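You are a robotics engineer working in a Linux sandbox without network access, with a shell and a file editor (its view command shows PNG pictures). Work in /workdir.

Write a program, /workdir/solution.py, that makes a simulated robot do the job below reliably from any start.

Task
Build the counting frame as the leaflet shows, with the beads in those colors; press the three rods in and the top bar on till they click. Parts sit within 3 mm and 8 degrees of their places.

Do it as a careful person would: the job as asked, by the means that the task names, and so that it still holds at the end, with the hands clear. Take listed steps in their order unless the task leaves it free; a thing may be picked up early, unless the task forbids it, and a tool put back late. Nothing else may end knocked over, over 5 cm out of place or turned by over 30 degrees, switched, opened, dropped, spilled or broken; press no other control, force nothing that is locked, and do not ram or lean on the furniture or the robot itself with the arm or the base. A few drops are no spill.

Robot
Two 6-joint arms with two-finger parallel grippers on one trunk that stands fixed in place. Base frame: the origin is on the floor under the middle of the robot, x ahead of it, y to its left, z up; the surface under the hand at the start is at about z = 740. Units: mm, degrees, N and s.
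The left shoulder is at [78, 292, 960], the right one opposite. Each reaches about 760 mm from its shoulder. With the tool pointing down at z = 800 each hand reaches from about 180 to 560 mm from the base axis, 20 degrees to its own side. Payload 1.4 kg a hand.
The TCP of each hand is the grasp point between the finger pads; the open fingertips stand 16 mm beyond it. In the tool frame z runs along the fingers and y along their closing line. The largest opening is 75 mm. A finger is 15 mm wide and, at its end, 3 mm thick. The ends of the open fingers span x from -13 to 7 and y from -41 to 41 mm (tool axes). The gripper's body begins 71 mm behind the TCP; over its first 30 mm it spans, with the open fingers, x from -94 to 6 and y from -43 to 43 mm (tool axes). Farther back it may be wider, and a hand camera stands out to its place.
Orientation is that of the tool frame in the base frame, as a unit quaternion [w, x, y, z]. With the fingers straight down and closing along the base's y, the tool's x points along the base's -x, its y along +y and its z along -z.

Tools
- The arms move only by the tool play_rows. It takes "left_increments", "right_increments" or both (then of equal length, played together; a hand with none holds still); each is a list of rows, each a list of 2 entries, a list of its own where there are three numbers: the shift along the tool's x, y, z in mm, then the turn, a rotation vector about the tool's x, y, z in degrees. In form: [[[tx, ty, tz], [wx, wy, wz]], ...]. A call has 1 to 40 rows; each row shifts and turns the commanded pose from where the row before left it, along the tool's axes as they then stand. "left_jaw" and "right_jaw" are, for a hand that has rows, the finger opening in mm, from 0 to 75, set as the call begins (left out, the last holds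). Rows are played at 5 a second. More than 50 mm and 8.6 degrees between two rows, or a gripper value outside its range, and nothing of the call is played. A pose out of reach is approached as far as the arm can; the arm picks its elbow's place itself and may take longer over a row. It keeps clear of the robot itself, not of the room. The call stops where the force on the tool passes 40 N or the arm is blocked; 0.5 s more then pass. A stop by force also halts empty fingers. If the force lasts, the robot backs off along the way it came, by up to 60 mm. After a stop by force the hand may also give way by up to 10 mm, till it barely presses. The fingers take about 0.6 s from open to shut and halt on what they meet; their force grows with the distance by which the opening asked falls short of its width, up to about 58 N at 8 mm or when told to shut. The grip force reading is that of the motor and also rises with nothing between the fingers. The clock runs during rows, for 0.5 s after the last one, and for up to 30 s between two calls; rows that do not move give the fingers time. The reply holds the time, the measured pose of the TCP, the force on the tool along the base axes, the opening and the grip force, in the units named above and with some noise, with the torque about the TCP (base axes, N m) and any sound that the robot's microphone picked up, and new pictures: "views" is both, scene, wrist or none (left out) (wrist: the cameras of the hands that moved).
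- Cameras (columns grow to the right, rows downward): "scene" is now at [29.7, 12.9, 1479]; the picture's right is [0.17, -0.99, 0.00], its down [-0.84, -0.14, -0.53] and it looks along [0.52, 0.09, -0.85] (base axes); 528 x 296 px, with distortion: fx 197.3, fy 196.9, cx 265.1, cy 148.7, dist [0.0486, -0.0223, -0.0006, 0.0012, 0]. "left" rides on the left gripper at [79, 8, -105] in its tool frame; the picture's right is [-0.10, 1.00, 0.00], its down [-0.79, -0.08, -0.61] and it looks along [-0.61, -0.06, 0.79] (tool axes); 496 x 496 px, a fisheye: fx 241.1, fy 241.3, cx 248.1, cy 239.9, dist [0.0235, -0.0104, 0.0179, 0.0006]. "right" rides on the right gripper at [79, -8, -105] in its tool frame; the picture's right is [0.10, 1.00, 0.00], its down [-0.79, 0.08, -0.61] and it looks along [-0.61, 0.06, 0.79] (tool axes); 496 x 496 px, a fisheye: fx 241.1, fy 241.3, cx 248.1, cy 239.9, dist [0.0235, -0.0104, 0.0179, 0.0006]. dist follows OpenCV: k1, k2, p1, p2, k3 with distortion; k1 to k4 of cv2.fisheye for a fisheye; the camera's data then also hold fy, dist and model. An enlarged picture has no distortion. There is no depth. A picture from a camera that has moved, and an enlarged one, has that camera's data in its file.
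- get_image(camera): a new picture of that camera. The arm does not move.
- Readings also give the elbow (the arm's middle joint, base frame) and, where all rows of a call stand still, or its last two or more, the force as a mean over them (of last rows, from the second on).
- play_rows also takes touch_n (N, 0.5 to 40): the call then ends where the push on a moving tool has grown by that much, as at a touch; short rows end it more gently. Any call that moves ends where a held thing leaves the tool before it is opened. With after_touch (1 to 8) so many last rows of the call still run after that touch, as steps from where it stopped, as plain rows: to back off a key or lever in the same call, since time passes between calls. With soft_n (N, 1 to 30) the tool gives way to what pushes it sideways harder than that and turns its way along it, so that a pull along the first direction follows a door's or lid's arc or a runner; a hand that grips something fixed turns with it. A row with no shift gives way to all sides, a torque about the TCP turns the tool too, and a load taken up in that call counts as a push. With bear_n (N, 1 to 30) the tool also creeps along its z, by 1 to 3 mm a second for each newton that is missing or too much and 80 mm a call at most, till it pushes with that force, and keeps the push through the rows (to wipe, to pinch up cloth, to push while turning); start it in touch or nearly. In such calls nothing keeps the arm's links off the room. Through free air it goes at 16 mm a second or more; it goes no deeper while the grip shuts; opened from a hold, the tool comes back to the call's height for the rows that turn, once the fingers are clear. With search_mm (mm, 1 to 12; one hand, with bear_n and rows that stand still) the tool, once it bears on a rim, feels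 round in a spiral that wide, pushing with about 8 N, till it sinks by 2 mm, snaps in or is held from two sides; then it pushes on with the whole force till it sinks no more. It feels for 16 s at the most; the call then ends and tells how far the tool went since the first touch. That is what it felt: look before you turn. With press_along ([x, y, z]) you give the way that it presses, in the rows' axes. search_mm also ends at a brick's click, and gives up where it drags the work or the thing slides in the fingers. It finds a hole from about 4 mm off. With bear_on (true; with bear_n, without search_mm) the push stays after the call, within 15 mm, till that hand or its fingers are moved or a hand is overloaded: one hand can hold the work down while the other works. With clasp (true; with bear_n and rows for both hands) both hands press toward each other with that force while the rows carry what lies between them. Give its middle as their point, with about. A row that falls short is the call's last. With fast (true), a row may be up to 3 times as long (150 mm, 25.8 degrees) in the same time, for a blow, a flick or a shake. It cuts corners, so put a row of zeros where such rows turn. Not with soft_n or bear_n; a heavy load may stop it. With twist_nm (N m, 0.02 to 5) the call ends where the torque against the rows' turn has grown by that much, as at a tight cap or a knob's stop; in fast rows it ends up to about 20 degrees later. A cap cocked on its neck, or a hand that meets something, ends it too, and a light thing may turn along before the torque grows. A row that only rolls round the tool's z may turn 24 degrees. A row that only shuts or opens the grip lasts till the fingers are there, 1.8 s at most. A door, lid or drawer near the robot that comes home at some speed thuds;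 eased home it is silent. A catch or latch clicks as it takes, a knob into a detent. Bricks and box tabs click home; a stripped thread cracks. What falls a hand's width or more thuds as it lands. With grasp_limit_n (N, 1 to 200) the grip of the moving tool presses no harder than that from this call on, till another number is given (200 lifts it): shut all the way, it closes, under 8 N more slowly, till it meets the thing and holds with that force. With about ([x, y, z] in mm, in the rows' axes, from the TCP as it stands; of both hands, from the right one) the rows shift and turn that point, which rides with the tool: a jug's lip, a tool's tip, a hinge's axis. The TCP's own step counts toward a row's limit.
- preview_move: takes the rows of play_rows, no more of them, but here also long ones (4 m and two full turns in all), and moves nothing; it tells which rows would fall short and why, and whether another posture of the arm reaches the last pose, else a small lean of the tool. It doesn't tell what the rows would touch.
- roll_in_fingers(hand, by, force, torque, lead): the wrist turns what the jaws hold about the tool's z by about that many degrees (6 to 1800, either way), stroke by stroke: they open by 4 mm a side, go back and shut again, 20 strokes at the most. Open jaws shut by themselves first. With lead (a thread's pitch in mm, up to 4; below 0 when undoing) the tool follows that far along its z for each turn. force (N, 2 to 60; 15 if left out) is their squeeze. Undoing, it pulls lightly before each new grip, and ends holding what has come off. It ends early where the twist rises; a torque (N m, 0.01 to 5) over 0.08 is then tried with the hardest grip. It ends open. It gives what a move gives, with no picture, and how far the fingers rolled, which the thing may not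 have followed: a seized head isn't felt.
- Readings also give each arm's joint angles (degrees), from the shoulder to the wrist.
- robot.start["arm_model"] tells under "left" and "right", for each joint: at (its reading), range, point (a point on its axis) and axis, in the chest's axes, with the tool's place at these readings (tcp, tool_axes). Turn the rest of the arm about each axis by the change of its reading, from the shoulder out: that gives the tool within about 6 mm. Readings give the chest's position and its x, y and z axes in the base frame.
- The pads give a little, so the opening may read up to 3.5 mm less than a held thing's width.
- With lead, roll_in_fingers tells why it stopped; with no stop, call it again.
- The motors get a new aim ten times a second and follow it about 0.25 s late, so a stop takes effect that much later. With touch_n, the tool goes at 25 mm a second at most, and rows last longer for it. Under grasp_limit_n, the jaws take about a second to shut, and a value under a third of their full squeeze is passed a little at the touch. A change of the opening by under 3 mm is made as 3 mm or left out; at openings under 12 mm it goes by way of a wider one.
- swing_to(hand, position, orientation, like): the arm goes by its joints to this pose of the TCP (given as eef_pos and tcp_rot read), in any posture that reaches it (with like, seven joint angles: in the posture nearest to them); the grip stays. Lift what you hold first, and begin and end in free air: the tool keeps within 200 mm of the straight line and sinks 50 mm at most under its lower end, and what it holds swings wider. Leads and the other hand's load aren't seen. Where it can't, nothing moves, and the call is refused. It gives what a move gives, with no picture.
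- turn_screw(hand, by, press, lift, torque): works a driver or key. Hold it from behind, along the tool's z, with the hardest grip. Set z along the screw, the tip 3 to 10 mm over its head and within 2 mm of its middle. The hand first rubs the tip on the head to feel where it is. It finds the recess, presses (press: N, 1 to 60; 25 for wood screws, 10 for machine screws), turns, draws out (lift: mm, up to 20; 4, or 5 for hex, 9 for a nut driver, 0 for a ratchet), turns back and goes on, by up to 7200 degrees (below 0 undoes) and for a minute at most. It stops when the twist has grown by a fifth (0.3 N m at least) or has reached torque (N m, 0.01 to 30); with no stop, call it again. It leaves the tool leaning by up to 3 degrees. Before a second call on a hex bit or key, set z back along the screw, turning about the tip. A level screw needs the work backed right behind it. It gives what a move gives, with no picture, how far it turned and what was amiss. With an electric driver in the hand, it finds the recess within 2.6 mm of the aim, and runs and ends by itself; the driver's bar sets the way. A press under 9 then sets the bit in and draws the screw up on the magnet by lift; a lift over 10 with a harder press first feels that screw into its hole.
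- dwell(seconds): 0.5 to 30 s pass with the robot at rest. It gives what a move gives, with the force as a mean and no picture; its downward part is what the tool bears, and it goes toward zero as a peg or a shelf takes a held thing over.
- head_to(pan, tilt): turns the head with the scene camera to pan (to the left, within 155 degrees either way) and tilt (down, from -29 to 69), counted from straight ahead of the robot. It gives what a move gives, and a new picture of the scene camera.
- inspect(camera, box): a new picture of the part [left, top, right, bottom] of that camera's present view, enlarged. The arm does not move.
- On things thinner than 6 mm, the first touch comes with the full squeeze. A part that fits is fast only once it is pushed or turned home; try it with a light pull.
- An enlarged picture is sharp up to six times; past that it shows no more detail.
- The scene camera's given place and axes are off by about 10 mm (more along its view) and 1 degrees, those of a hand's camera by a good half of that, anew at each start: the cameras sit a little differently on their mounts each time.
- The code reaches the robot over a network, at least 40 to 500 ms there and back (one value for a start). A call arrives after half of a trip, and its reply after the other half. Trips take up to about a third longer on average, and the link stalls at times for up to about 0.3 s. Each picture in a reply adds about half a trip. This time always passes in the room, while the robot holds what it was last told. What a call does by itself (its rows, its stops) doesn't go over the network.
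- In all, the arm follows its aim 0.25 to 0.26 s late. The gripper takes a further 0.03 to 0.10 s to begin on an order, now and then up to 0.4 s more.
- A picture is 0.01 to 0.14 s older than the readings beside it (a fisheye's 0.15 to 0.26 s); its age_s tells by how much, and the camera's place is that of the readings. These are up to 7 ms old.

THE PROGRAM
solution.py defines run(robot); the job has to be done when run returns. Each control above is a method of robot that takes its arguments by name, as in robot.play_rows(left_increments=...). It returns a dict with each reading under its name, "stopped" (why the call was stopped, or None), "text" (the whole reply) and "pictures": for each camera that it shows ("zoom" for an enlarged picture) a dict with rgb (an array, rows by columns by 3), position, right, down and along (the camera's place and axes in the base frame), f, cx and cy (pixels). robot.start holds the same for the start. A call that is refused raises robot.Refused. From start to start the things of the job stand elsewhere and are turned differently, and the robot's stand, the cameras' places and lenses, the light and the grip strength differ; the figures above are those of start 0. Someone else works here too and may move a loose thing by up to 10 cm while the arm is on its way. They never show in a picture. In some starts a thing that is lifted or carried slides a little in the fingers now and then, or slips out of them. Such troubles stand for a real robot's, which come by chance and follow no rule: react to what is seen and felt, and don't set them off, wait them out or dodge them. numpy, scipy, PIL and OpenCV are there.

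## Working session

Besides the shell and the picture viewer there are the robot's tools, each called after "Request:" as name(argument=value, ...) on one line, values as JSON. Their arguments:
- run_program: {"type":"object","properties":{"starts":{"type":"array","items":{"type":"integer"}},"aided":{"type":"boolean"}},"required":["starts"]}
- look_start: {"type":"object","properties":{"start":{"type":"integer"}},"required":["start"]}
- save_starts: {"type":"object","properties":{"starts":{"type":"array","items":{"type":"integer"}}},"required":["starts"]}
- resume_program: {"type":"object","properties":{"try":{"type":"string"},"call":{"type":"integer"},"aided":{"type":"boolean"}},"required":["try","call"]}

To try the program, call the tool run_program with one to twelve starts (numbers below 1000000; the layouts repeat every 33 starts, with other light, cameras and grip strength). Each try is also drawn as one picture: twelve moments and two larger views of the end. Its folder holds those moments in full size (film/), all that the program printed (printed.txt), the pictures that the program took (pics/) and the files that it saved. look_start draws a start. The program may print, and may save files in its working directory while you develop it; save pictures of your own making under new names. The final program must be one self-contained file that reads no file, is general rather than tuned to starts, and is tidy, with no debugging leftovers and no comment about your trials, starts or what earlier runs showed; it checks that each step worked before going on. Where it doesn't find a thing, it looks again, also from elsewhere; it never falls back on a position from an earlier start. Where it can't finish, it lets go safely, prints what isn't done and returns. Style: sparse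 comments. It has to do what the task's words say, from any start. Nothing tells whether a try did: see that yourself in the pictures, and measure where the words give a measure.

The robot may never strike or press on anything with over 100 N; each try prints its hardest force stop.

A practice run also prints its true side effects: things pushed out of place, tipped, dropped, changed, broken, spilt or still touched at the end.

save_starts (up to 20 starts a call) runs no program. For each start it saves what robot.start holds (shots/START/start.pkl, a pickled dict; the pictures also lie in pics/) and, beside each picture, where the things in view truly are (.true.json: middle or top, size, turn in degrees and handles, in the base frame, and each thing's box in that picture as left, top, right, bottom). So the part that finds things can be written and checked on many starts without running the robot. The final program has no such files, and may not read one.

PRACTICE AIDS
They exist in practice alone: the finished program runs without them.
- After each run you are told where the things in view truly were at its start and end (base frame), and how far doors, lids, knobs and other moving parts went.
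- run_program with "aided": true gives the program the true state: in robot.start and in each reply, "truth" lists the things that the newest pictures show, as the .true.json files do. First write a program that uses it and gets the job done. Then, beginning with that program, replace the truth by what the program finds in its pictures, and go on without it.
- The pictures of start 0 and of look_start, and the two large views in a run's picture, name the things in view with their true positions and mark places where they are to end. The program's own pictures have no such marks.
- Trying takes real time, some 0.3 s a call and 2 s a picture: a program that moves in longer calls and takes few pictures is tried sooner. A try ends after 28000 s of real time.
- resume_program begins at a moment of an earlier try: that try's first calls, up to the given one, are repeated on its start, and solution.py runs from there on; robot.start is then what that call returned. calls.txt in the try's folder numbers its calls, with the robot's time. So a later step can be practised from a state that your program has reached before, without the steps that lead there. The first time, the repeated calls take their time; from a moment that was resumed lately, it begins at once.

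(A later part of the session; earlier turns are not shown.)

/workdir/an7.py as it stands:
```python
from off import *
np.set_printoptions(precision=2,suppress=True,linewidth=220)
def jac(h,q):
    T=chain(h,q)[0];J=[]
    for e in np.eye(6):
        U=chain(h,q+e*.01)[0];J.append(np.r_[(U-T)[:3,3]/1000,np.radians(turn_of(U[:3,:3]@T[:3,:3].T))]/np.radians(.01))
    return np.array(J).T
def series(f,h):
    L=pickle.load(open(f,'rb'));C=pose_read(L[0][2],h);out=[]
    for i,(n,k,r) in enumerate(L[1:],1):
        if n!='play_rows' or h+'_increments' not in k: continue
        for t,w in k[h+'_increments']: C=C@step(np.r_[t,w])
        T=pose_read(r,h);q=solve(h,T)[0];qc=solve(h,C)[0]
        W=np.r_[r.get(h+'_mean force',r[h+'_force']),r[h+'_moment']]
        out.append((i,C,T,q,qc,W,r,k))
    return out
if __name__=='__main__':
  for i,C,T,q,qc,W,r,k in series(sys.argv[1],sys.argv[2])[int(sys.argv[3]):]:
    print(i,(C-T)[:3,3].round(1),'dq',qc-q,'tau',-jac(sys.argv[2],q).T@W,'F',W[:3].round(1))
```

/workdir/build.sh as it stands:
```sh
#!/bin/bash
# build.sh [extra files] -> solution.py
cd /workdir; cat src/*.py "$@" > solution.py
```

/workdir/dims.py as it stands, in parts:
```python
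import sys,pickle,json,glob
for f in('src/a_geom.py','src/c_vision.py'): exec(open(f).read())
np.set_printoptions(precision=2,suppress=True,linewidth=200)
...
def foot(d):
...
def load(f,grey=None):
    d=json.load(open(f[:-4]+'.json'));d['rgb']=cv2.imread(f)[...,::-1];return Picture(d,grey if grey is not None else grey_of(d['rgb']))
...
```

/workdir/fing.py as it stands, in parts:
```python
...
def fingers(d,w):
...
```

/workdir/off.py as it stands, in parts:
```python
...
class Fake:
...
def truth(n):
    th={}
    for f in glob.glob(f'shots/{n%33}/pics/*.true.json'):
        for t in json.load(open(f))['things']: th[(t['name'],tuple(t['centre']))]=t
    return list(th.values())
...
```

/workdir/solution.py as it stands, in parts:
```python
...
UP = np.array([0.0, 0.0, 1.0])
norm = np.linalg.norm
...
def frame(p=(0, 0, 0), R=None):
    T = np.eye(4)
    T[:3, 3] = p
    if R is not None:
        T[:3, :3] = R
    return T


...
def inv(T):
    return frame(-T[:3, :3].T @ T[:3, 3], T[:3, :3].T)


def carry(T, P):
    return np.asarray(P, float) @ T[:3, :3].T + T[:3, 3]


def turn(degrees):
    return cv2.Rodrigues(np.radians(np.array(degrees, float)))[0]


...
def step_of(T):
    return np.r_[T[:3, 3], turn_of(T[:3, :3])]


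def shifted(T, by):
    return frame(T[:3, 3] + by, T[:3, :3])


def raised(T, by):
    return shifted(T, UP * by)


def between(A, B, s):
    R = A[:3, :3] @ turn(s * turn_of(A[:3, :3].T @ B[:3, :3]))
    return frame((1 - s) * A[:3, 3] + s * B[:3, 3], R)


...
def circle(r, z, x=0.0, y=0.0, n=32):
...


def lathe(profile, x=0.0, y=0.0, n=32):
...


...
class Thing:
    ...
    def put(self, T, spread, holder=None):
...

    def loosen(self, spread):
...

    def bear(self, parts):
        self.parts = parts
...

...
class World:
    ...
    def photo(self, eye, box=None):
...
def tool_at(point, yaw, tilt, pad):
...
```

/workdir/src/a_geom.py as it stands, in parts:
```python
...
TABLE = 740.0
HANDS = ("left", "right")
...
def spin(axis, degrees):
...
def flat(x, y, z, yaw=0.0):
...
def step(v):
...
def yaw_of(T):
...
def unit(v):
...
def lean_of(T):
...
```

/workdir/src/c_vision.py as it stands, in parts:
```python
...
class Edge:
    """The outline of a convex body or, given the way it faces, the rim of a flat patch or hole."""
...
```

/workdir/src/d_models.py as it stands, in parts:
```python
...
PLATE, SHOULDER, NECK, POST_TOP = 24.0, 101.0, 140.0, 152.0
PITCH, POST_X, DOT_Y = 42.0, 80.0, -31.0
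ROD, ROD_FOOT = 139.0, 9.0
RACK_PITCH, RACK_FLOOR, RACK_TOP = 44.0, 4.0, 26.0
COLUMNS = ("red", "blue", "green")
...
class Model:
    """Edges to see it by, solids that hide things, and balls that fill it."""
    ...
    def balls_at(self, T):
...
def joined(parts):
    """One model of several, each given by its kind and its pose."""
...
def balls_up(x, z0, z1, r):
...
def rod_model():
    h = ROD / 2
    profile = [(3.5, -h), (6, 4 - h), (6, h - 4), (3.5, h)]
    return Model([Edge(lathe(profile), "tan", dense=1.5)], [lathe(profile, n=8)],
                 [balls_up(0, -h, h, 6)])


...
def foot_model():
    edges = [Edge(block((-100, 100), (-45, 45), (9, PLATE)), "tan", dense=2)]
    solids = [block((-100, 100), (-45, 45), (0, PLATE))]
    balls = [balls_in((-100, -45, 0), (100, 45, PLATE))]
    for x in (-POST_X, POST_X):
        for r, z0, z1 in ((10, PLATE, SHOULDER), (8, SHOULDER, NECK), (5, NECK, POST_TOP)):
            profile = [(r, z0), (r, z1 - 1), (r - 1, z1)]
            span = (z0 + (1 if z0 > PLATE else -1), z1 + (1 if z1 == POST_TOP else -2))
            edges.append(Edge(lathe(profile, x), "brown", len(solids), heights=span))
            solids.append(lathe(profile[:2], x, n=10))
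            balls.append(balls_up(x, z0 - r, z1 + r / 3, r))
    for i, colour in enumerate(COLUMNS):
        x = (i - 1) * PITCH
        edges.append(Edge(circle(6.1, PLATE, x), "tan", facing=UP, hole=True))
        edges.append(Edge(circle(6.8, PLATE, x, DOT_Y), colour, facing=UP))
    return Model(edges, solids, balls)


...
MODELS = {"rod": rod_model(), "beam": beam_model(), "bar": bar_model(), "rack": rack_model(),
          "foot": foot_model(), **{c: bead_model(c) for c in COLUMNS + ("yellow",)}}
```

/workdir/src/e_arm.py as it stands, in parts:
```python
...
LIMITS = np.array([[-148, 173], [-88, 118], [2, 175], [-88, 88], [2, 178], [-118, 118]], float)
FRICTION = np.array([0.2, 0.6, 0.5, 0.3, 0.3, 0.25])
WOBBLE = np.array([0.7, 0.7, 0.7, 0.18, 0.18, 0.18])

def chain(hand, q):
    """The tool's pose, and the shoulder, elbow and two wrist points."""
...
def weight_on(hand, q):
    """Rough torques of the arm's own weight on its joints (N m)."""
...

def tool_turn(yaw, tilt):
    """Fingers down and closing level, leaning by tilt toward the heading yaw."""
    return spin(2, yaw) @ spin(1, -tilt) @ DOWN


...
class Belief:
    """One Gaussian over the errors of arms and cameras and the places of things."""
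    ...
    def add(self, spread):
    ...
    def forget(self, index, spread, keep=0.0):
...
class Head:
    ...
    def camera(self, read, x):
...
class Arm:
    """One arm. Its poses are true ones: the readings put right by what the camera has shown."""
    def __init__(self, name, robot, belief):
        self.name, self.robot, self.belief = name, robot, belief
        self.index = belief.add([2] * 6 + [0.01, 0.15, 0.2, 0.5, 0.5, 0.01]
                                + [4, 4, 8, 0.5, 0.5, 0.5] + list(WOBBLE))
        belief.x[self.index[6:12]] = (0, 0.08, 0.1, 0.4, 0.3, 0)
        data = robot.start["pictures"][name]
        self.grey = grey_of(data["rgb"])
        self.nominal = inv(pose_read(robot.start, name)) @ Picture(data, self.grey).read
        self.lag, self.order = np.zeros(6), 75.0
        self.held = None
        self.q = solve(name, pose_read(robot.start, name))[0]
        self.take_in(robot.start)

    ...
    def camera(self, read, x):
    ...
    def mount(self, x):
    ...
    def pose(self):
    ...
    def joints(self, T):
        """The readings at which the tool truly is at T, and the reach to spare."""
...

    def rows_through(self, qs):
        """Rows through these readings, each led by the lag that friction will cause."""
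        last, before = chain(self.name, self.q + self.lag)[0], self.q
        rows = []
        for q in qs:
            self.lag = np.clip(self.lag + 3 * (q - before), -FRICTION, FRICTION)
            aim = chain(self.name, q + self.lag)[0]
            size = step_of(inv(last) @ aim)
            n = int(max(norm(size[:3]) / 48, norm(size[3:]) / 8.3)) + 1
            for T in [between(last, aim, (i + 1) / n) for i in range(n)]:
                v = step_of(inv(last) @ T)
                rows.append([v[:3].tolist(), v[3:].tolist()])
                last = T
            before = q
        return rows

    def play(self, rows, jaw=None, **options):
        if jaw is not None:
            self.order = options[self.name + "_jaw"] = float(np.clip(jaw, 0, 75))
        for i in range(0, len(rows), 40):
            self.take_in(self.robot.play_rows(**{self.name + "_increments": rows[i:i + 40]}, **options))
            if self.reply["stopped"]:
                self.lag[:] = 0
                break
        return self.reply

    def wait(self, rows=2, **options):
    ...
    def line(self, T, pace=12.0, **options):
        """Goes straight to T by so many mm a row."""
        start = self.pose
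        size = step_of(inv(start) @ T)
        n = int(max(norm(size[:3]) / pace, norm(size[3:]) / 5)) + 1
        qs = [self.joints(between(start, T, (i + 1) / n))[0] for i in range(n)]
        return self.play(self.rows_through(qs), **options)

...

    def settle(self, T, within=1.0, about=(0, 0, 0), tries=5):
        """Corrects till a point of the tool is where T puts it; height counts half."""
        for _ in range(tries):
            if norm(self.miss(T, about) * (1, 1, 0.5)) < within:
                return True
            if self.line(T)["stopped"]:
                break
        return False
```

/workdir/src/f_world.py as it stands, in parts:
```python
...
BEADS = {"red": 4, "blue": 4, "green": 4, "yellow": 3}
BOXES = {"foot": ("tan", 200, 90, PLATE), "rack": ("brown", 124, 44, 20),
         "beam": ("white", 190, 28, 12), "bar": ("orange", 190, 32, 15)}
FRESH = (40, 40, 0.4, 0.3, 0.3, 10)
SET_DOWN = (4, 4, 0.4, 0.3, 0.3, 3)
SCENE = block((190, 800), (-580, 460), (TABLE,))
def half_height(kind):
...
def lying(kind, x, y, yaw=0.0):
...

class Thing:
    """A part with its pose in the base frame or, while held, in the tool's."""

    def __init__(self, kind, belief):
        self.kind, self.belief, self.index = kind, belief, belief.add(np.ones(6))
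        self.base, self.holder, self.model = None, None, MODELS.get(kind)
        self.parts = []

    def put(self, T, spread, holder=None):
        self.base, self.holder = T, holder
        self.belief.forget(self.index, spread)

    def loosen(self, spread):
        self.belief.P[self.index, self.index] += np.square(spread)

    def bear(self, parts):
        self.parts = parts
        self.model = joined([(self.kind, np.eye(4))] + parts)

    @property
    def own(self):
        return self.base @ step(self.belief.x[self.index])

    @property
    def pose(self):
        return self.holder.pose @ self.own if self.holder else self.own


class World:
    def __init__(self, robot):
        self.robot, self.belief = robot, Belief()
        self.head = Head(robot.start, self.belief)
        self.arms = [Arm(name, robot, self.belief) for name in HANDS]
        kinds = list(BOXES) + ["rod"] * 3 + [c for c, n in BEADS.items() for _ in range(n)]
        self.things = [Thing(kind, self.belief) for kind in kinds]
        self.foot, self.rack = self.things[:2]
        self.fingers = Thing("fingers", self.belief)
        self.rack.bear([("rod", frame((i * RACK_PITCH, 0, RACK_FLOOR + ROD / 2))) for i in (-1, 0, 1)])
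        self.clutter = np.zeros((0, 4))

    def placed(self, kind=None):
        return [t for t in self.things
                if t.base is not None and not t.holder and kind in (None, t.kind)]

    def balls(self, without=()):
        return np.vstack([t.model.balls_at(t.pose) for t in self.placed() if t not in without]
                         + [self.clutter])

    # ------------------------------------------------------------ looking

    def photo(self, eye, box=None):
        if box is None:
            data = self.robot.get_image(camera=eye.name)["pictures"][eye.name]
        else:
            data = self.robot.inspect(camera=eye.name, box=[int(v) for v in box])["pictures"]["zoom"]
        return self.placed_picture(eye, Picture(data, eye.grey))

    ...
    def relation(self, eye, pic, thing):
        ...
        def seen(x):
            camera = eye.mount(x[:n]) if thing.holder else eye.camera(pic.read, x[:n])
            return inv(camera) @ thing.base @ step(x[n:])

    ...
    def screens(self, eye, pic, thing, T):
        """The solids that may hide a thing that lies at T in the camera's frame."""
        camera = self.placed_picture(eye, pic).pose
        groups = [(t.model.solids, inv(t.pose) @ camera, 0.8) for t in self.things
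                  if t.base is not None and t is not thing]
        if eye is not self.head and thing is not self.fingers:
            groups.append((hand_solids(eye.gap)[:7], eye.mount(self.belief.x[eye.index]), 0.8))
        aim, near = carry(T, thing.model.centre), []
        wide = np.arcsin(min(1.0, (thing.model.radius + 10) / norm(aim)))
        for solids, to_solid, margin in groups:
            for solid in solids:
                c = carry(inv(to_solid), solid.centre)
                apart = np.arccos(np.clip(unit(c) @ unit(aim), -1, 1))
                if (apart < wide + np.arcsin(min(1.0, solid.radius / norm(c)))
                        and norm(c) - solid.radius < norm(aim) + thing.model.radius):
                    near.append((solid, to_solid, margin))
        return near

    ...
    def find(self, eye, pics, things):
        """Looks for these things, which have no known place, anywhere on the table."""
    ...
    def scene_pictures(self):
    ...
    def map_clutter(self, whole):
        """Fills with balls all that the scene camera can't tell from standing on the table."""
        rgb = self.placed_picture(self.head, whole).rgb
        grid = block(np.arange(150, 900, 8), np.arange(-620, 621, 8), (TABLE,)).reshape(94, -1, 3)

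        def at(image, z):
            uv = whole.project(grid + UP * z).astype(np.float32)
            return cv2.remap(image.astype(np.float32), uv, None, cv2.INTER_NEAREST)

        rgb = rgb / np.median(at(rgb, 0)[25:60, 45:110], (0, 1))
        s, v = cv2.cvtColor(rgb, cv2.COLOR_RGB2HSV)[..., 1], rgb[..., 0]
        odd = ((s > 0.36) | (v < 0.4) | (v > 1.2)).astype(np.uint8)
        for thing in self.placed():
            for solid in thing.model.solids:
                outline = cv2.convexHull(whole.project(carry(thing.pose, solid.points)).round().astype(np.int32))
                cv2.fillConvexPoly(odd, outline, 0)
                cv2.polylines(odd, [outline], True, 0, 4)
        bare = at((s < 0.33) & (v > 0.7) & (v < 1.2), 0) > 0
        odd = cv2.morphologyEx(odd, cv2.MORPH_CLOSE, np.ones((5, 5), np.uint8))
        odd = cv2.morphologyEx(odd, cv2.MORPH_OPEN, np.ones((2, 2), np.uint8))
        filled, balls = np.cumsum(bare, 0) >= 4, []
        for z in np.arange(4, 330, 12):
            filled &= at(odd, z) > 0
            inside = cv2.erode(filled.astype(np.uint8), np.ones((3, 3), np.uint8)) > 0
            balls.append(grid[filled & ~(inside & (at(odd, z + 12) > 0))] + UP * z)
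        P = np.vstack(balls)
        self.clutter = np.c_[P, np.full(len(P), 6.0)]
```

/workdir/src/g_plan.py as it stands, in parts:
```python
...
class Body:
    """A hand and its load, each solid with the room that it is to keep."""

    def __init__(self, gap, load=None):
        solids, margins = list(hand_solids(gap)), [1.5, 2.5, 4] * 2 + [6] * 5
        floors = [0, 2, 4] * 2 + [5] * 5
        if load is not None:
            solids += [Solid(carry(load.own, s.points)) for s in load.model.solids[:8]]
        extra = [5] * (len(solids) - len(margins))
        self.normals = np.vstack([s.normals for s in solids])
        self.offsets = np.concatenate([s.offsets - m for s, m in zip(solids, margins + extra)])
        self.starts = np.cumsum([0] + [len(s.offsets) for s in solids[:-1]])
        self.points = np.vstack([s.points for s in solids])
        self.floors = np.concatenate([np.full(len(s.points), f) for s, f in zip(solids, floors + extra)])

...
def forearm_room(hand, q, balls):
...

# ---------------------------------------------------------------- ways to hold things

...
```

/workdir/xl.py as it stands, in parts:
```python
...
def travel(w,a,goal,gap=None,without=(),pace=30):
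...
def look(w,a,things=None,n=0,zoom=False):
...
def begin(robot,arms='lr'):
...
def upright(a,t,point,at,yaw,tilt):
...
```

View /workdir/tmp/m.png

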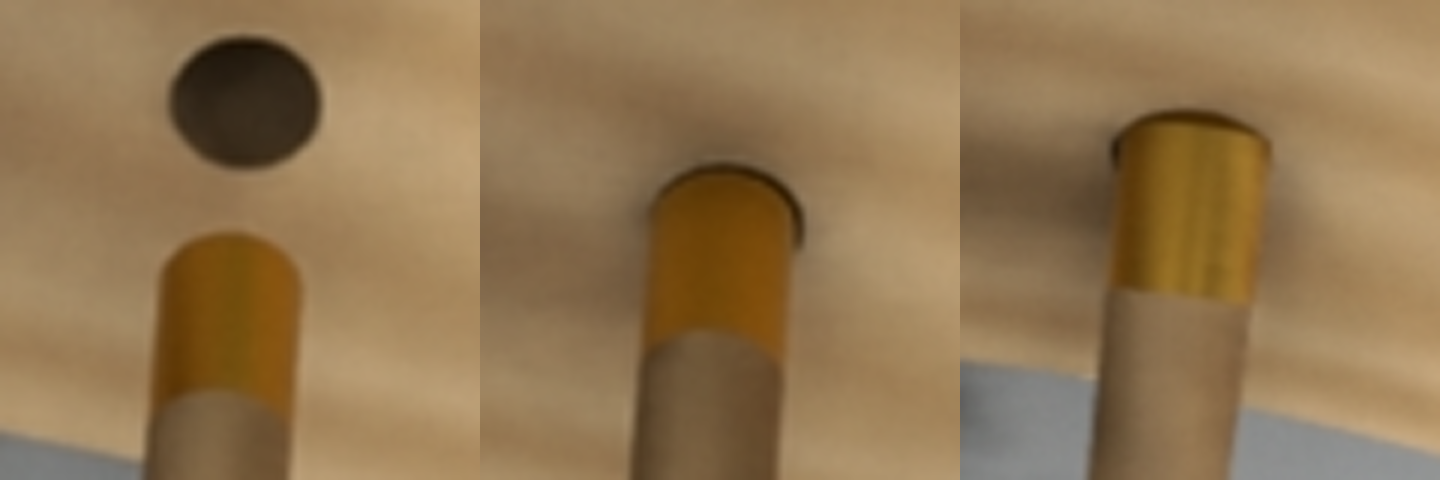

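```bash
cd /workdir
python3 - <<'E'
s=open('src/e_arm.py').read()
s=s.replace('''WOBBLE =''','''STIFFNESS = np.radians([80, 80, 80, 10, 10, 10])
WOBBLE =''')
s=s.replace('''def tool_turn(''','''def bending(hand, q, force, about):
    """How far past q the joints must aim for a point of the tool to push with this force."""
    point = carry(chain(hand, q)[0], about)
    levers = [(carry(chain(hand, q + 0.01 * e)[0], about) - point) / np.radians(10) for e in np.eye(6)]
    return np.array(levers) @ force / STIFFNESS


def tool_turn(''')
i=s.index('    def rows_through');j=s.index('    def play(')
s=s[:i]+'''    def rows_through(self, qs, bends=None):
        """Rows through these readings, each led by the lag that friction will cause."""
        if self.strain is None:
            self.goal = self.q
        last = chain(self.name, self.goal + self.lag + (0 if self.strain is None else self.strain))[0]
        rows = []
        for i, q in enumerate(qs):
            self.lag = np.clip(self.lag + 3 * (q - self.goal), -FRICTION, FRICTION)
            self.goal, self.strain = q, None if bends is None else bends[i]
            aim = chain(self.name, q + self.lag + (0 if bends is None else bends[i]))[0]
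            size = step_of(inv(last) @ aim)
            n = int(max(norm(size[:3]) / 48, norm(size[3:]) / 8.3)) + 1
            for T in [between(last, aim, (k + 1) / n) for k in range(n)]:
                v = step_of(inv(last) @ T)
                rows.append([v[:3].tolist(), v[3:].tolist()])
                last = T
        return rows

    def press(self, stages, about=(0, 0, 0), **options):
        """Goes through stages of pose, force at a point of the tool, and rows to get there."""
        q = self.q if self.strain is None else self.goal
        bend, qs, bends = np.zeros(6) if self.strain is None else self.strain, [], []
        for T, force, rows in stages:
            q1 = self.joints(T)[0]
            bend1 = bending(self.name, q1, np.array(force, float), about)
            qs += list(np.linspace(q, q1, rows + 1)[1:])
            bends += list(np.linspace(bend, bend1, rows + 1)[1:])
            q, bend = q1, bend1
        return self.play(self.rows_through(qs, bends), **options)

'''+s[j:]
s=s.replace("self.lag, self.order = np.zeros(6), 75.0","self.lag, self.order, self.goal, self.strain = np.zeros(6), 75.0, None, None")
s=s.replace('''                self.lag[:] = 0
''','''                self.lag, self.strain = np.zeros(6), None
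''')
open('src/e_arm.py','w').write(s)
s=open('src/d_models.py').read()
s=s.replace("ROD, ROD_FOOT = 139.0, 9.0","ROD, FERRULE, ROD_FOOT = 137.0, 15.0, 9.0").replace("44.0, 4.0, 26.0","44.0, 6.0, 26.0")
s=s.replace('''    profile = [(3.5, -h), (6, 4 - h), (6, h - 4), (3.5, h)]
    return Model([Edge(lathe(profile), "tan", dense=1.5)], [lathe(profile, n=8)],
                 [balls_up(0, -h, h, 6)])''','''    profile, joint = [(6, -h), (6, h - 4), (3.5, h)], FERRULE - h
    edges = [Edge(lathe(profile), "tan", heights=(joint + 1, h + 1), dense=1.5),
             Edge(lathe([(6, -h), (6, joint)]), "brass", heights=(-h - 1, joint - 0.5), dense=2)]
    return Model(edges, [lathe(profile, n=8)], [balls_up(0, -h, h, 6)])''')
s=s.replace('Edge(circle(6.1, PLATE, x), "tan"','Edge(circle(6.25, PLATE, x), "tan"')
open('src/d_models.py','w').write(s)
s=open('src/c_vision.py').read()
s=s.replace('''    "tan":''','''    "brass": (28, 54, 0.66, 2, 0.20),
    "tan":''')
open('src/c_vision.py','w').write(s)
E
cat > e8.py <<'E'
def extra(r): return [l for l in r['text'].split('\n') if not l.startswith(('left','right','chest','head','t:'))]
def get_rod(w,a,k,tilt=45,z=80):
    rack=w.rack;rod=w.things[4+k];slot=sorted(rack.parts,key=lambda p:-carry(rack.pose,p[1][:3,3])[1])[0]
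    G=inv(rack.pose)@tool_at(carry(rack.pose,(slot[1][0,3],0,z)),5,tilt,(-3,0,4))
    back=lambda d:rack.pose@G@frame((0,0,-d))
    travel(w,a,back(70),32);look(w,a,[rack]);a.line(back(30));a.line(back(0),6)
    a.wait(4,jaw=0)
    T=a.pose;rod.put(inv(T)@rack.pose@slot[1],(2,1,2,2,2,.01),a);a.held=rod;rack.bear([p for p in rack.parts if p is not slot])
    a.line(raised(T,50),6);a.line(shifted(a.pose,(-50,0,0)));return rod
def test(robot):
    w=begin(robot,'r');a=w.arms[1];foot=w.foot;rod=get_rod(w,a,0)
    low=(0,0,-ROD/2);hole=lambda z:carry(foot.pose,(0,0,z))
    tip=lambda:carry(inv(foot.pose)@rod.pose,low)
    def aim(z,lean=0,off=(0,0,0)):
        T=upright(a,rod,hole(z),low,15,45);u=T[:3,1];R=turn(np.cross(u,UP)*lean)@T[:3,:3]
        return frame(hole(z)+off-R@carry(rod.own,low),R)
    travel(w,a,aim(PLATE+25));look(w,a,[rod,foot])
    for err in((0,0),(1.5,0),(-1.5,0),(0,1.5),(0,-1.5),(2.5,0)):
        u=aim(0)[:3,1];e=u*err[1]+np.cross(u,UP)*err[0]
        a.line(aim(PLATE+9,6,2.5*u+e),5);rod.loosen((.3,.3,.3,.5,.5,.01));look(w,a,[rod,foot]);p=carry(rod.own,low)
        a.line(aim(PLATE+3,6,2.5*u+e),3);o=[tip()]
        a.press([(aim(PLATE,6,2.5*u+e),(0,0,0),2),(aim(PLATE-1,6,2.5*u+e),(0,0,-3),2)],p);o.append(tip())
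        a.press([(aim(PLATE-1,6,e),-3*UP-u*1,3),(aim(PLATE-1,6,e),-3*UP-u*3,4)],p);o.append(tip())
        a.press([(aim(PLATE-3,0,e),-3*UP-u*1,5),(aim(PLATE-6,0,e),-3*UP,3)],p);o.append(tip())
        print(err,*o,np.array(a.reply['right_force']),extra(a.reply))
        a.line(aim(PLATE+12),4)
    a.line(aim(PLATE+9,6,2.5*u),5);look(w,a,[rod,foot]);p=carry(rod.own,low)
    a.press([(aim(PLATE,6,2.5*u),(0,0,0),4),(aim(PLATE-1,6,2.5*u),(0,0,-3),2),(aim(PLATE-1,6),-3*UP-u*1,3),(aim(PLATE-1,6),-3*UP-u*3,4),(aim(PLATE-3),-3*UP-u*1,5),(aim(PLATE-6),-3*UP,3)],p)
    if tip()[2]<PLATE-2:
      for f in(5,8,11,14,18,22,26,30):
        r=a.press([(aim(max(tip()[2]-2,9)),-f*UP,4)],p);print(f,tip(),np.array(r['right_force']),extra(r))
        if extra(r): break
      w.photo(a,(124,0,372,200))
      a.press([(aim(tip()[2]),0*UP,6)],p);a.wait(3,jaw=30);a.held=None;a.line(a.pose@frame((0,0,-50)))
    look(w,a,[foot]);w.photo(a,(100,0,400,300))
E
./build.sh xl.py e8.py && python3 -c "exec(open('solution.py').read())"
```

```text
(no output)
```

Request:
run_program(starts=[0])

```text
start 0: the program ran to its end; ended at 127 s after 75 calls; force stops 0; side effects: abacus rod is still touched; picture: runs/011_start0/film.png
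truly, at the start (base frame, mm): counting frame foot middle [554.0, -1.0, 816.0], turned -83.0 degrees; red bead middle [458.0, 247.0, 748.0], turned 142.0 degrees; red bead middle [476.0, 163.0, 748.0], turned 104.0 degrees; red bead middle [467.0, -234.0, 748.0], turned -144.0 degrees; red bead middle [539.0, 263.0, 748.0], turned -167.0 degrees; blue bead middle [348.0, 266.0, 748.0], turned 99.0 degrees; blue bead middle [368.0, -242.0, 748.0], turned 130.0 degrees; blue bead middle [395.0, 330.0, 748.0], turned 119.0 degrees; blue bead middle [355.0, 166.0, 748.0], turned 140.0 degrees; green bead middle [324.0, 17.0, 748.0], turned 152.0 degrees; green bead middle [415.0, -164.0, 748.0], turned 47.0 degrees; green bead middle [525.0, -238.0, 748.0], turned -179.0 degrees; green bead middle [340.0, -177.0, 748.0], turned 151.0 degrees; yellow bead middle [675.0, -56.0, 748.0], turned -36.0 degrees; yellow bead middle [338.0, 88.0, 748.0], turned -169.0 degrees; yellow bead middle [671.0, 173.0, 748.0], turned 24.0 degrees
truly, at the end (base frame, mm): counting frame foot middle [554.0, -1.0, 816.0], turned -83.0 degrees; red bead middle [458.0, 247.0, 748.0], turned 142.0 degrees; red bead middle [476.0, 163.0, 748.0], turned 104.0 degrees; red bead middle [467.0, -234.0, 748.0], turned -144.0 degrees; red bead middle [539.0, 263.0, 748.0], turned -167.0 degrees; blue bead middle [348.0, 266.0, 748.0], turned 99.0 degrees; blue bead middle [368.0, -242.0, 748.0], turned 130.0 degrees; blue bead middle [395.0, 330.0, 748.0], turned 119.0 degrees; blue bead middle [355.0, 166.0, 748.0], turned 140.0 degrees; green bead middle [324.0, 17.0, 748.0], turned 152.0 degrees; green bead middle [415.0, -164.0, 748.0], turned 47.0 degrees; green bead middle [525.0,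 -238.0, 748.0], turned -179.0 degrees; green bead middle [340.0, -177.0, 748.0], turned 151.0 degrees; yellow bead middle [675.0, -56.0, 748.0], turned -36.0 degrees; yellow bead middle [338.0, 88.0, 748.0], turned -169.0 degrees; yellow bead middle [671.0, 173.0, 748.0], turned 24.0 degrees
right 0.78 7 3 3; right 0.77 6 5 5; right 0.73 0 5 5; right 0.76 0 5 5; [-1.  -1.1 -2.2 -0.3 -1.2 -0.5  0.   0.2  0.2  0.6  0.3  0.  -1.1 -3.8  2.   0.5 -0.2 -0.3]
 look rack 0.96/340 d4.4
 look rod 0.78/61 d2.1 foot 0.98/381 d2.2
 look rod 0.79/62 d0.3 foot 0.97/389 d0.4
(0, 0) [-3.6 -0.4 26.8] [-1.3 -0.5 23.7] [ 2.6  0.3 19.1] [-1.5 -1.3 11.3] [-0.5 -0.8  2.3] []
 look rod 0.79/62 d0.3 foot 0.98/392 d0.7
(1.5, 0) [-3.5  1.6 31.1] [-3.  -0.4 23.9] [ 2.8  0.8 21.2] [-1.5 -0.9 10.6] [ 0.7 -0.1  2.9] []
 look rod 0.77/60 d0.2 foot 0.98/388 d0.4
(-1.5, 0) [-4.2 -0.9 31.5] [-0.7 -2.8 23.5] [ 3.1 -2.3 23.4] [-0.6 -3.9 23.6] [-3.6 -3.1  5.2] []
 look rod 0.78/60 d0.3 foot 0.97/386 d0.3
(0, 1.5) [-5.4 -0.1 30.6] [-2.5 -1.5 23.2] [ 0.7 -0.4 22.8] [-1.5 -0.2 11.7] [-1.  -1.3  1.1] []
 look rod 0.77/60 d0.3 foot 0.97/387 d0.2
(0, -1.5) [-0.9 -0.2 29.1] [-2.1 -0.8 21.8] [ 2.7  1.7 20.1] [-1.6 -0.1 11.8] [1.2 0.  2.2] []
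 look rod 0.79/62 d0.2 foot 0.98/393 d0.1
(2.5, 0) [-4.   4.2 33. ] [-2.9  0.2 22.1] [ 2.3  1.8 19.6] [-1.8  0.2 12.5] [-1.3 -0.7  2.1] []
 look rod 0.80/63 d0.2 foot 0.97/386 d0.3
 look foot 0.96/382 d2.1
```

```bash
cd /workdir && cat > an9.py <<'E'
from an7 import *
W_,H_=400,260;img=np.full((H_*2,W_*3,3),255,np.uint8)
rows=[]
for f,h,col in(('runs/011_start0/log.pkl','right',(255,0,0)),('runs/010_start0/log.pkl','right',(0,160,0)),('runs/006_start0/log.pkl','right',(0,0,255))):
    try: S=series(f,h)
    except Exception as e: print(f,e);continue
    for a,b in zip(S,S[1:]):
        if abs(b[5][2])>3.5 and b[2][2,3]<850: continue
        mv=b[3]-a[3];dq=b[4]-b[3];rows.append((mv,dq,weight_on(h,b[3])))
        for j in range(6):
            x=np.arcsinh(mv[j]/.3)/6;cv2.circle(img,(int(W_*(j%3+.5+x/2)),int(H_*(j//3+.5-dq[j]/4))),2,col,-1)
for j in range(6):
    for v in(-1,0,1): cv2.line(img,(W_*(j%3),int(H_*(j//3+.5-v/4))),(W_*(j%3+1)-8,int(H_*(j//3+.5-v/4))),(190,190,190))
    cv2.line(img,(int(W_*(j%3+.5)),H_*(j//3)),(int(W_*(j%3+.5)),H_*(j//3+1)),(190,190,190))
cv2.imwrite('tmp/m.png',img)
S=series('runs/011_start0/log.pkl','right')
for a,b in list(zip(S,S[1:]))[-16:]: print(b[0],len(b[7]['right_increments']),'cmd',b[4]-a[4],'mv',b[3]-a[3],'dq',b[4]-b[3])
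E
python3 an9.py
```

```text
runs/006_start0/log.pkl too many values to unpack (expected 3)
55 8 cmd [ 4.23  2.34 -3.65  0.96  2.54 -0.22] mv [ 2.59  3.05 -3.67  2.31  5.56 -1.71] dq [ 0.06  0.78  1.51  1.65  0.09 -0.23]
56 7 cmd [-0.57 -4.07 -2.81  1.37  0.27 -0.14] mv [-0.35 -1.91 -0.92  2.36  0.21 -0.29] dq [-0.15 -1.37 -0.39  0.66  0.15 -0.09]
57 2 cmd [-2.2  -2.02  4.81 -3.78 -6.47  2.92] mv [-2.   -2.26  3.45 -2.22 -5.8   2.53] dq [-0.36 -1.14  0.97 -0.91 -0.52  0.31]
59 3 cmd [-0.21  2.03  0.66 -1.8  -0.09 -0.33] mv [-0.4   0.45  0.93 -1.81 -0.46  0.1 ] dq [-0.17  0.45  0.7  -0.89 -0.16 -0.12]
60 4 cmd [ 0.57  1.95  0.84  1.67  0.92 -0.59] mv [ 0.39  0.75  0.37 -1.03  0.53 -0.3 ] dq [ 0.    1.64  1.17  1.81  0.23 -0.41]
61 7 cmd [-1.87 -0.48  0.51  1.19  2.95 -1.87] mv [-0.48  0.12  0.34 -0.67 -0.05 -0.49] dq [-1.39  1.04  1.34  3.68  3.22 -1.79]
62 8 cmd [ 4.23  2.34 -3.62  0.95  2.54 -0.23] mv [ 2.84  2.35 -2.99  2.12  5.57 -1.54] dq [-0.    1.04  0.71  2.5   0.19 -0.49]
63 7 cmd [ 0.04 -3.9  -3.14  1.57  0.5   0.42] mv [-0.11 -1.52 -1.67  3.4   0.19 -0.15] dq [ 0.14 -1.34 -0.76  0.67  0.51  0.09]
64 2 cmd [-2.64 -1.28  3.12 -2.88 -6.44  2.52] mv [-2.33 -1.31  1.39 -1.38 -5.56  2.18] dq [-0.16 -1.3   0.97 -0.83 -0.37  0.42]
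66 3 cmd [-0.07  1.9   0.83 -1.45 -0.31  0.16] mv [-0.06  0.03  1.05 -1.78 -0.37  0.01] dq [-0.18  0.56  0.75 -0.51 -0.31  0.57]
67 4 cmd [-0.    2.22  0.93  1.96  0.15  0.01] mv [-0.01  0.9   0.42 -0.27 -0.05  0.39] dq [-0.17  1.88  1.26  1.72 -0.11  0.19]
68 7 cmd [-1.48 -0.48  0.52  1.22  3.37 -2.37] mv [-0.3  -0.01  0.75 -0.9   0.41 -0.49] dq [-1.35  1.41  1.03  3.85  2.85 -1.69]
69 8 cmd [ 4.23  2.4  -3.75  1.05  2.53 -0.19] mv [ 2.71  2.49 -3.68  2.88  5.34 -1.37] dq [ 0.17  1.31  0.95  2.01  0.04 -0.51]
70 6 cmd [ 0.07 -4.47 -2.09  1.08  0.47  0.02] mv [ 0.   -1.74 -0.72  2.35  0.06 -0.3 ] dq [ 0.23 -1.42 -0.41  0.75  0.44 -0.2 ]
71 2 cmd [-2.74 -2.07  4.52 -3.74 -6.26  2.47] mv [-2.16 -2.22  3.48 -2.54 -5.19  1.94] dq [-0.36 -1.26  0.63 -0.45 -0.63  0.33]
73 21 cmd [ 2.59  5.35 -1.62  2.36  5.58 -2.7 ] mv [ 2.04  2.14 -1.94  1.24  5.12 -2.12] dq [ 0.2   1.95  0.94  0.67 -0.17 -0.25]
```

View /workdir/tmp/m.png

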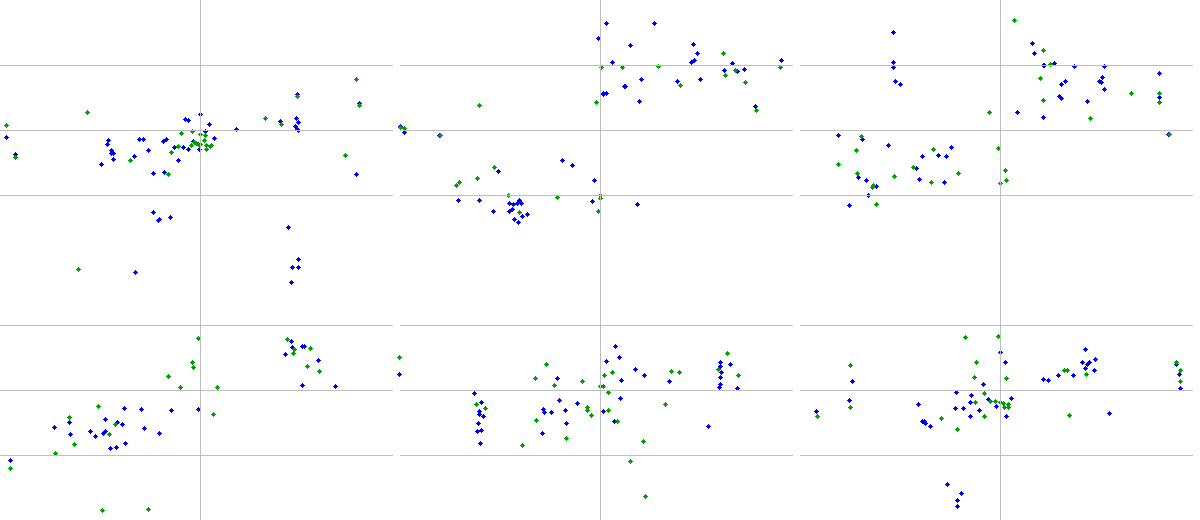

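```bash
cd /workdir
python3 - <<'E'
s=open('src/e_arm.py').read()
s=s.replace("FRICTION = np.array([0.2, 0.6, 0.5, 0.3, 0.3, 0.25])","FRICTION = np.array([[0.2, 0.2, 0.2, 0.3, 0.28, 0.25], [0, 0.08, 0.08, 0.22, 0.1, 0]])")
s=s.replace('''            self.lag = np.clip(self.lag + 3 * (q - self.goal), -FRICTION, FRICTION)
''','''            band = FRICTION[0] + FRICTION[1] * np.abs(weight_on(self.name, q))
            self.lag = np.clip(self.lag + 4 * (q - self.goal), -band, band)
''')
s=s.replace('''        n = int(max(norm(size[:3]) / pace, norm(size[3:]) / 5)) + 1
        qs = [self.joints(between(start, T, (i + 1) / n))[0] for i in range(n)]
''','''        n = int(max(norm(size[:3]) / pace, norm(size[3:]) / 4)) + 1
        shares = list(np.arange(1, n) / n) + [1 - 0.25 / n, 1]
        qs = [self.joints(between(start, T, s))[0] for s in shares]
''')
i=s.index('    def settle(');s=s[:i].rstrip()+'\n\n\n'
open('src/e_arm.py','w').write(s)

s=open('src/f_world.py').read()
i=s.index('class Thing:');j=s.index('    # ------------------------------------------------------------ looking')
s=s[:i]+'''class Thing:
    """A part with its pose in the base frame or in that of the hand or part that holds it."""

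    def __init__(self, kind, belief):
        self.kind, self.belief, self.index = kind, belief, belief.add(np.ones(6))
        self.shape = "bead" if kind in BEADS else kind
        self.base, self.holder, self.model, self.parts = None, None, MODELS.get(kind), []

    def put(self, T, spread=FIXED, holder=None):
        holders = [h for h in (self.holder, holder) if isinstance(h, Thing)]
        self.base, self.holder = T, holder
        self.belief.forget(self.index, spread)
        for h in holders:
            h.parts = [t for t in h.parts if t is not self] + [self] * (h is holder)
            h.model = joined([(h.kind, np.eye(4))] + [(t.kind, t.base) for t in h.parts])

    def loosen(self, spread):
        self.belief.P[self.index, self.index] += np.square(spread)

    @property
    def own(self):
        return self.base @ step(self.belief.x[self.index])

    @property
    def pose(self):
        return self.holder.pose @ self.own if self.holder else self.own


class World:
    def __init__(self, robot):
        self.robot, self.belief = robot, Belief()
        self.head = Head(robot.start, self.belief)
        self.arms = [Arm(name, robot, self.belief) for name in HANDS]
        kinds = list(BOXES) + ["rod"] * 3 + [c for c, n in BEADS.items() for _ in range(n)]
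        self.things = [Thing(kind, self.belief) for kind in kinds]
        self.foot, self.rack = self.things[:2]
        self.fingers = Thing("fingers", self.belief)
        for i, rod in enumerate(t for t in self.things if t.kind == "rod"):
            rod.put(frame(((i - 1) * RACK_PITCH, 0, RACK_FLOOR + ROD / 2)), holder=self.rack)
        self.clutter = np.zeros((0, 4))

    def placed(self, kind=None):
        """What is known to be on the table itself."""
        return [t for t in self.things
                if t.base is not None and not t.holder and kind in (None, t.kind)]

    def balls(self, *without):
        return np.vstack([t.model.balls_at(t.pose) for t in self.placed() if t not in without]
                         + [self.clutter])

'''+s[j:]
s=s.replace("SET_DOWN =","FIXED = (0.01,) * 6\nSET_DOWN =")
s=s.replace('''            camera = eye.mount(x[:n]) if thing.holder else eye.camera(pic.read, x[:n])
''','''            camera = eye.mount(x[:n]) if thing.holder is eye else eye.camera(pic.read, x[:n])
''')
s=s.replace('''        groups = [(t.model.solids, inv(t.pose) @ camera, 0.8) for t in self.things
                  if t.base is not None and t is not thing]
''','''        groups = [(t.model.solids, inv(t.pose) @ camera, 0.8)
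                  for t in self.placed() + [eye.held] if t and t is not thing]
''')
s=s.replace('''            inside = cv2.erode(filled.astype(np.uint8), np.ones((3, 3), np.uint8)) > 0
            balls.append(grid[filled & ~(inside & (at(odd, z + 12) > 0))] + UP * z)
''','''            inside = cv2.erode(filled.astype(np.uint8), np.ones((3, 3), np.uint8)) > 0
            balls.append(grid[filled & ~(inside & (at(odd, z + 12) > 0) | (z > 40) & (np.cumsum(filled, 0) > 6))] + UP * z)
''')
open('src/f_world.py','w').write(s)

s=open('src/g_plan.py').read()
s=s.replace('''    def __init__(self, gap, load=None):''','''    def __init__(self, gap, load=None, grip=None):''').replace("carry(load.own, s.points)) for s in load.model.solids[:8]","carry(grip, s.points)) for s in load.model.solids")
i=s.index('# ---------------------------------------------------------------- ways to hold')
s=s[:i]+'''# ---------------------------------------------------------------- ways to take and put

WIDTH = {"bead": 34.0, "beam": 28.0, "bar": 28.0, "rod": 12.0, "foot": 20.0}
OPEN = {"bead": 48.0, "beam": 42.0, "bar": 42.0, "rod": 30.0, "foot": 40.0}
TILTS = (0, 10, 20, 28, 35, 40, 44, 48, 51)
ROD_TOP = ROD_FOOT + ROD
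LEAN = 6.0


def tool_at(point, yaw, tilt, pad):
    R = tool_turn(yaw, tilt)
    return frame(point - R @ pad, R)


def table_grasp(point, yaw, tilt):
    """The tool's pose with the fingertips just over the table, on both sides of a point."""
    s, c = np.sin(np.radians(tilt)), np.cos(np.radians(tilt))
    x, corner = 6 * s - 1, 7.8 if tilt > 0 else -4.1
    return tool_at(point, yaw, tilt, (x, 0, 16 - (point[2] - TABLE - 1.0 - (corner - x) * s) / c))


def cost_at(arm, body, balls, poses, tips=0.0):
    """What it costs an arm to be at these poses, in reach, posture and room."""
    costs = []
    for T in poses:
        q, spare = arm.joints(T)
        if spare < 0:
            return np.inf
        costs.append(3 * np.exp(-spare / 8) + ((q[4] - 90) / 70) ** 2 + (q[5] / 130) ** 2
                     + max(0, q[2] - 150) / 10)
    room = forearm_room(arm.name, q, balls)
    for T in poses:
        room = min(room, body.room(T, balls, tips))
        if room < 0:
            return np.inf
    return max(costs) + 4 * np.exp(-room / 2.5)


class Hold:
    """A way to take a thing: the tool's pose in the thing's frame, and where it comes from."""

    def __init__(self, arm, thing, T, away, key, cost):
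        self.arm, self.thing, self.away, self.key, self.cost = arm, thing, away, key, cost
        self.G = inv(thing.pose) @ T

    def tool(self, share=0.0):
        return shifted(self.thing.pose @ self.G, share * self.away)


def grasps(thing):
    """Tool poses round a thing, each with its way in, what is alike for putting, and a cost."""
    T = thing.pose
    if thing.shape == "bead":
        for yaw, tilt in itertools.product(range(-135, 136, 10), (-15,) + TILTS):
            yield table_grasp(T[:3, 3], yaw, tilt), 42 * UP, tilt, ((tilt - 20) / 35) ** 2
    elif thing.kind != "rod":
        for side, tilt, off in itertools.product((0, 180), (-15,) + TILTS[:-1], (0, 21, -21, 61)):
            yaw = yaw_of(T) + side
            tool = table_grasp(T[:3, 3] - off * spin(2, yaw)[:, 0], yaw, tilt)
            yield tool, 45 * UP, (tilt, off), ((tilt - 10) / 40) ** 2 + abs(off) / 25
    elif lean_of(T) < 20:
        for yaw, tilt, z in itertools.product(range(-100, 101, 10), (35, 45, 55), (80, 92, 104)):
            tool = tool_at(carry(T, (0, 0, z - 6 - ROD / 2)), yaw, tilt, (-3, 0, 4))
            yield tool, 25 * UP - 60 * spin(2, yaw)[:, 0], (tilt, z), ((tilt - 45) / 20) ** 2 + (z - 80) / 20
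    else:
        for side, tilt, off in itertools.product((0, 180), (-35, -28, -15) + TILTS, (-12, 5, 18)):
            yaw = np.degrees(np.arctan2(T[1, 2], T[0, 2])) + side
            yield table_grasp(carry(T, (0, 0, off)), yaw, tilt), 42 * UP, (side, tilt, off), abs(off - 5) / 30


def holds(arms, thing, balls):
    body, found = Body(OPEN[thing.shape]), []
    for T, away, key, cost in grasps(thing):
        for arm in arms:
            path = [T, shifted(T, 0.4 * away), shifted(T, away)] + [raised(T, 35)] * bool(thing.holder)
            found.append(Hold(arm, thing, T, away, key, cost + cost_at(arm, body, balls, path[::-1], 12)))
    return sorted((h for h in found if h.cost < np.inf), key=lambda h: h.cost)


def seat_for(kind, column=1, level=0):
    z = {"rod": ROD_FOOT + ROD / 2, "beam": SHOULDER + 6, "yellow": SHOULDER + 20,
         "bar": NECK + 8.5}.get(kind, PLATE + 8 + 16 * level)
    return frame(((column - 1) * PITCH, 0, z))


def entry(thing, seat):
    """How far over its seat a part first meets the frame."""
    top = {"rod": PLATE, "bead": ROD_TOP}.get(thing.shape, POST_TOP)
    return top + half_height(thing.kind) - seat[2, 3]


def leaning(T, G, degrees):
    """A rod at T, leant about its lower end along the closing line of the fingers."""
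    end = T @ frame((0, 0, -ROD / 2))
    return end @ frame(R=turn(np.cross(UP, G[:3, 1]) * degrees)) @ frame((0, 0, ROD / 2))


def best_put(arm, thing, G, seat, foot, balls):
    """The cost, the part's turn, and its height at release (for a rod, its lean) at a seat."""
    body, top, best = Body(WIDTH[thing.shape] + 8), entry(thing, seat), (np.inf, 0, 0)
    for yaw in range(0, 360, 180 if thing.shape in ("beam", "bar") else 10):
        T = foot @ seat @ flat(0, 0, 0, yaw)
        over = raised(T, top + 14) @ G
        if arm.joints(over)[1] < 0:
            continue
        if thing.kind == "rod":
            out = shifted(T @ G, -45 * unit((T @ G)[:3, 2] * (1, 1, 0)))
            options = [([over, leaning(raised(T, top), G, 1.3 * a) @ G, out, T @ G], a, 0) for a in (LEAN, -LEAN)]
        else:
            most = {"bead": top - 20, "beam": 20, "bar": 0}[thing.shape]
            heights = [z for z in list(np.arange(most, 1, -8)) + [0] if z <= most]
            options = [([over, raised(T, (top + z) / 2) @ G, raised(T, z) @ G], z,
                        max(0, z - 40) / 40 if thing.shape == "bead" else z / 10) for z in heights]
        for poses, value, extra in options:
            cost = cost_at(arm, body, balls, poses) + extra
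            if cost == np.inf and thing.kind != "rod":
                break
            best = min(best, (cost, yaw, value))
    return best


def plan(arms, things, seat, foot, balls_without):
    """The best hold by which one of these things can be brought straight to a seat."""
    puts, best = {}, (np.inf, None)
    for thing in things:
        balls = balls_without(thing)
        for hold in holds(arms, thing, balls):
            if hold.cost >= best[0]:
                break
            key = (hold.arm.name, hold.key)
            if key not in puts:
                puts[key] = best_put(hold.arm, thing, hold.G, seat, foot, balls)[0]
            if hold.cost + puts[key] < best[0]:
                best = (hold.cost + puts[key], hold)
    return best


'''
open('src/g_plan.py','w').write(s)
E
cat > pl.py <<'E'
from off import *
import os
def world(n):
    run=(glob.glob(f'runs/008_start{n}') or [None])[0]
    if run:
        f=f'tmp/w{n}.pkl'
        r=Fake(run);w=World(r)
        if not os.path.exists(f):
            whole,pics=w.scene_pictures();w.find(w.head,pics,[t for t in w.things if t.kind!='rod']);w.map_clutter(whole)
            pickle.dump(([t.own for t in w.things],w.clutter),open(f,'wb'))
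        P,w.clutter=pickle.load(open(f,'rb'))
        for t,T in zip(w.things,P):
            if t.kind!='rod': t.put(T)
        return w
    class R: start=pickle.load(open(f'shots/{n}/start.pkl','rb'))
    w=World(R)
    for t in truth(n):
        k=t['name'].split()[0].replace('counting','foot')
        for u in w.things:
            if u.kind==k and u.base is None: u.put(lying(k,*t['centre'][:2],t['yaw']));break
    w.rack.put(lying('rack',*(w.foot.pose[:2,3]+(55,-197)),-90))
    return w
STEPS=[('rod',c,0) for c in range(3)]+[(k,c,l) for c,k in enumerate(COLUMNS) for l in range(4)]+[('beam',1,0)]+[('yellow',c,0) for c in range(3)]+[('bar',1,0)]
if __name__=='__main__':
  for n in map(int,sys.argv[1:]):
    w=world(n);t0=time.time();out=[]
    early={t:len(holds(w.arms,t,w.balls(t))) for t in w.placed() if t.shape=='bead'}
    for k,c,l in STEPS:
        seat=seat_for(k,c,l);ts=[t for t in w.things if t.kind==k and t.base is not None and t.holder is not w.foot]
        if not ts: continue
        cost,h=plan(w.arms,ts,seat,w.foot.pose,w.balls)
        t=h.thing if h else ts[0]
        if h: out.append(f'{k[0]}{h.arm.name[0].upper()}{h.key}:{cost:.0f}'.replace(' ',''))
        else: out.append(f'[{k} {t.pose[:2,3].round()} holds {len(holds(w.arms,t,w.balls(t)))} early {early.get(t)}]')
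        t.put(seat,holder=w.foot)
    print(n,round(time.time()-t0),*out,flush=True)
E
(python3 pl.py 0 1 4 > tmp/a.txt &  python3 pl.py 8 9 17 > tmp/b.txt; wait); cat tmp/a.txt tmp/b.txt
```

```text
0 29 rR(45,80):0 rR(45,80):1 rR(55,80):1 rL35:2 rL35:2 rL35:1 rR40:1 bR40:2 bL40:2 bL40:1 bR44:1 gL44:2 gL44:2 gL44:2 gR35:2 bL(48,0):4 yL35:1 yL44:1 [yellow [680. -57.] holds 0 early 0] bL(48,0):3
1 28 rR(45,80):0 rR(45,80):1 rR(55,80):1 rR35:2 rR44:2 rL40:2 [red [ 641. -142.] holds 0 early 0] bR28:2 bR28:1 bR28:1 bR28:1 gR28:2 gR28:2 gR40:2 gR28:1 bR(44,0):3 yR35:0 yR44:1 [yellow [637. -21.] holds 0 early 0] bR(48,0):3
4 27 rR(45,80):0 rR(45,80):0 rR(55,80):1 rR28:2 rR28:1 rR48:2 [red [ 683. -257.] holds 0 early 4] bR20:1 bR20:1 bR44:2 [blue [ 689. -148.] holds 0 early 0] gR20:2 gR20:1 gR20:1 gR20:1 bR(-15,0):3 yR28:0 yR20:0 yR48:2 bR(-15,0):2
8 24 rR(45,80):0 rR(45,80):0 rR(55,80):1 rR35:2 rR35:2 rR40:2 rL48:4 bR35:2 bR28:1 bR48:1 bR48:2 gR28:2 gR28:2 gR35:2 [green [ 741. -320.] holds 0 early 0] bR(48,0):5 yR35:1 yR48:2 [yellow [658. -60.] holds 0 early 0] bR(48,0):5
9 31 rR(45,80):0 rR(45,80):0 rR(55,80):1 rR28:2 rR28:2 rR48:3 rL51:4 bR28:2 bR35:1 bR35:1 bR28:1 gL44:2 gL44:2 gR28:1 gR28:1 bL(48,0):3 yR28:0 yR28:1 yR44:1 bL(48,21):2
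17 23 rR(45,80):1 rR(45,80):1 rR(55,80):2 rR35:2 rR35:2 rR35:2 rL48:2 bR35:2 bR35:2 bR35:1 bL40:1 gR40:2 gR44:2 gR48:2 gL35:2 bR(48,61):8 yR35:1 yL44:1 [yellow [667. -10.] holds 0 early 0] bR(48,21):5
```

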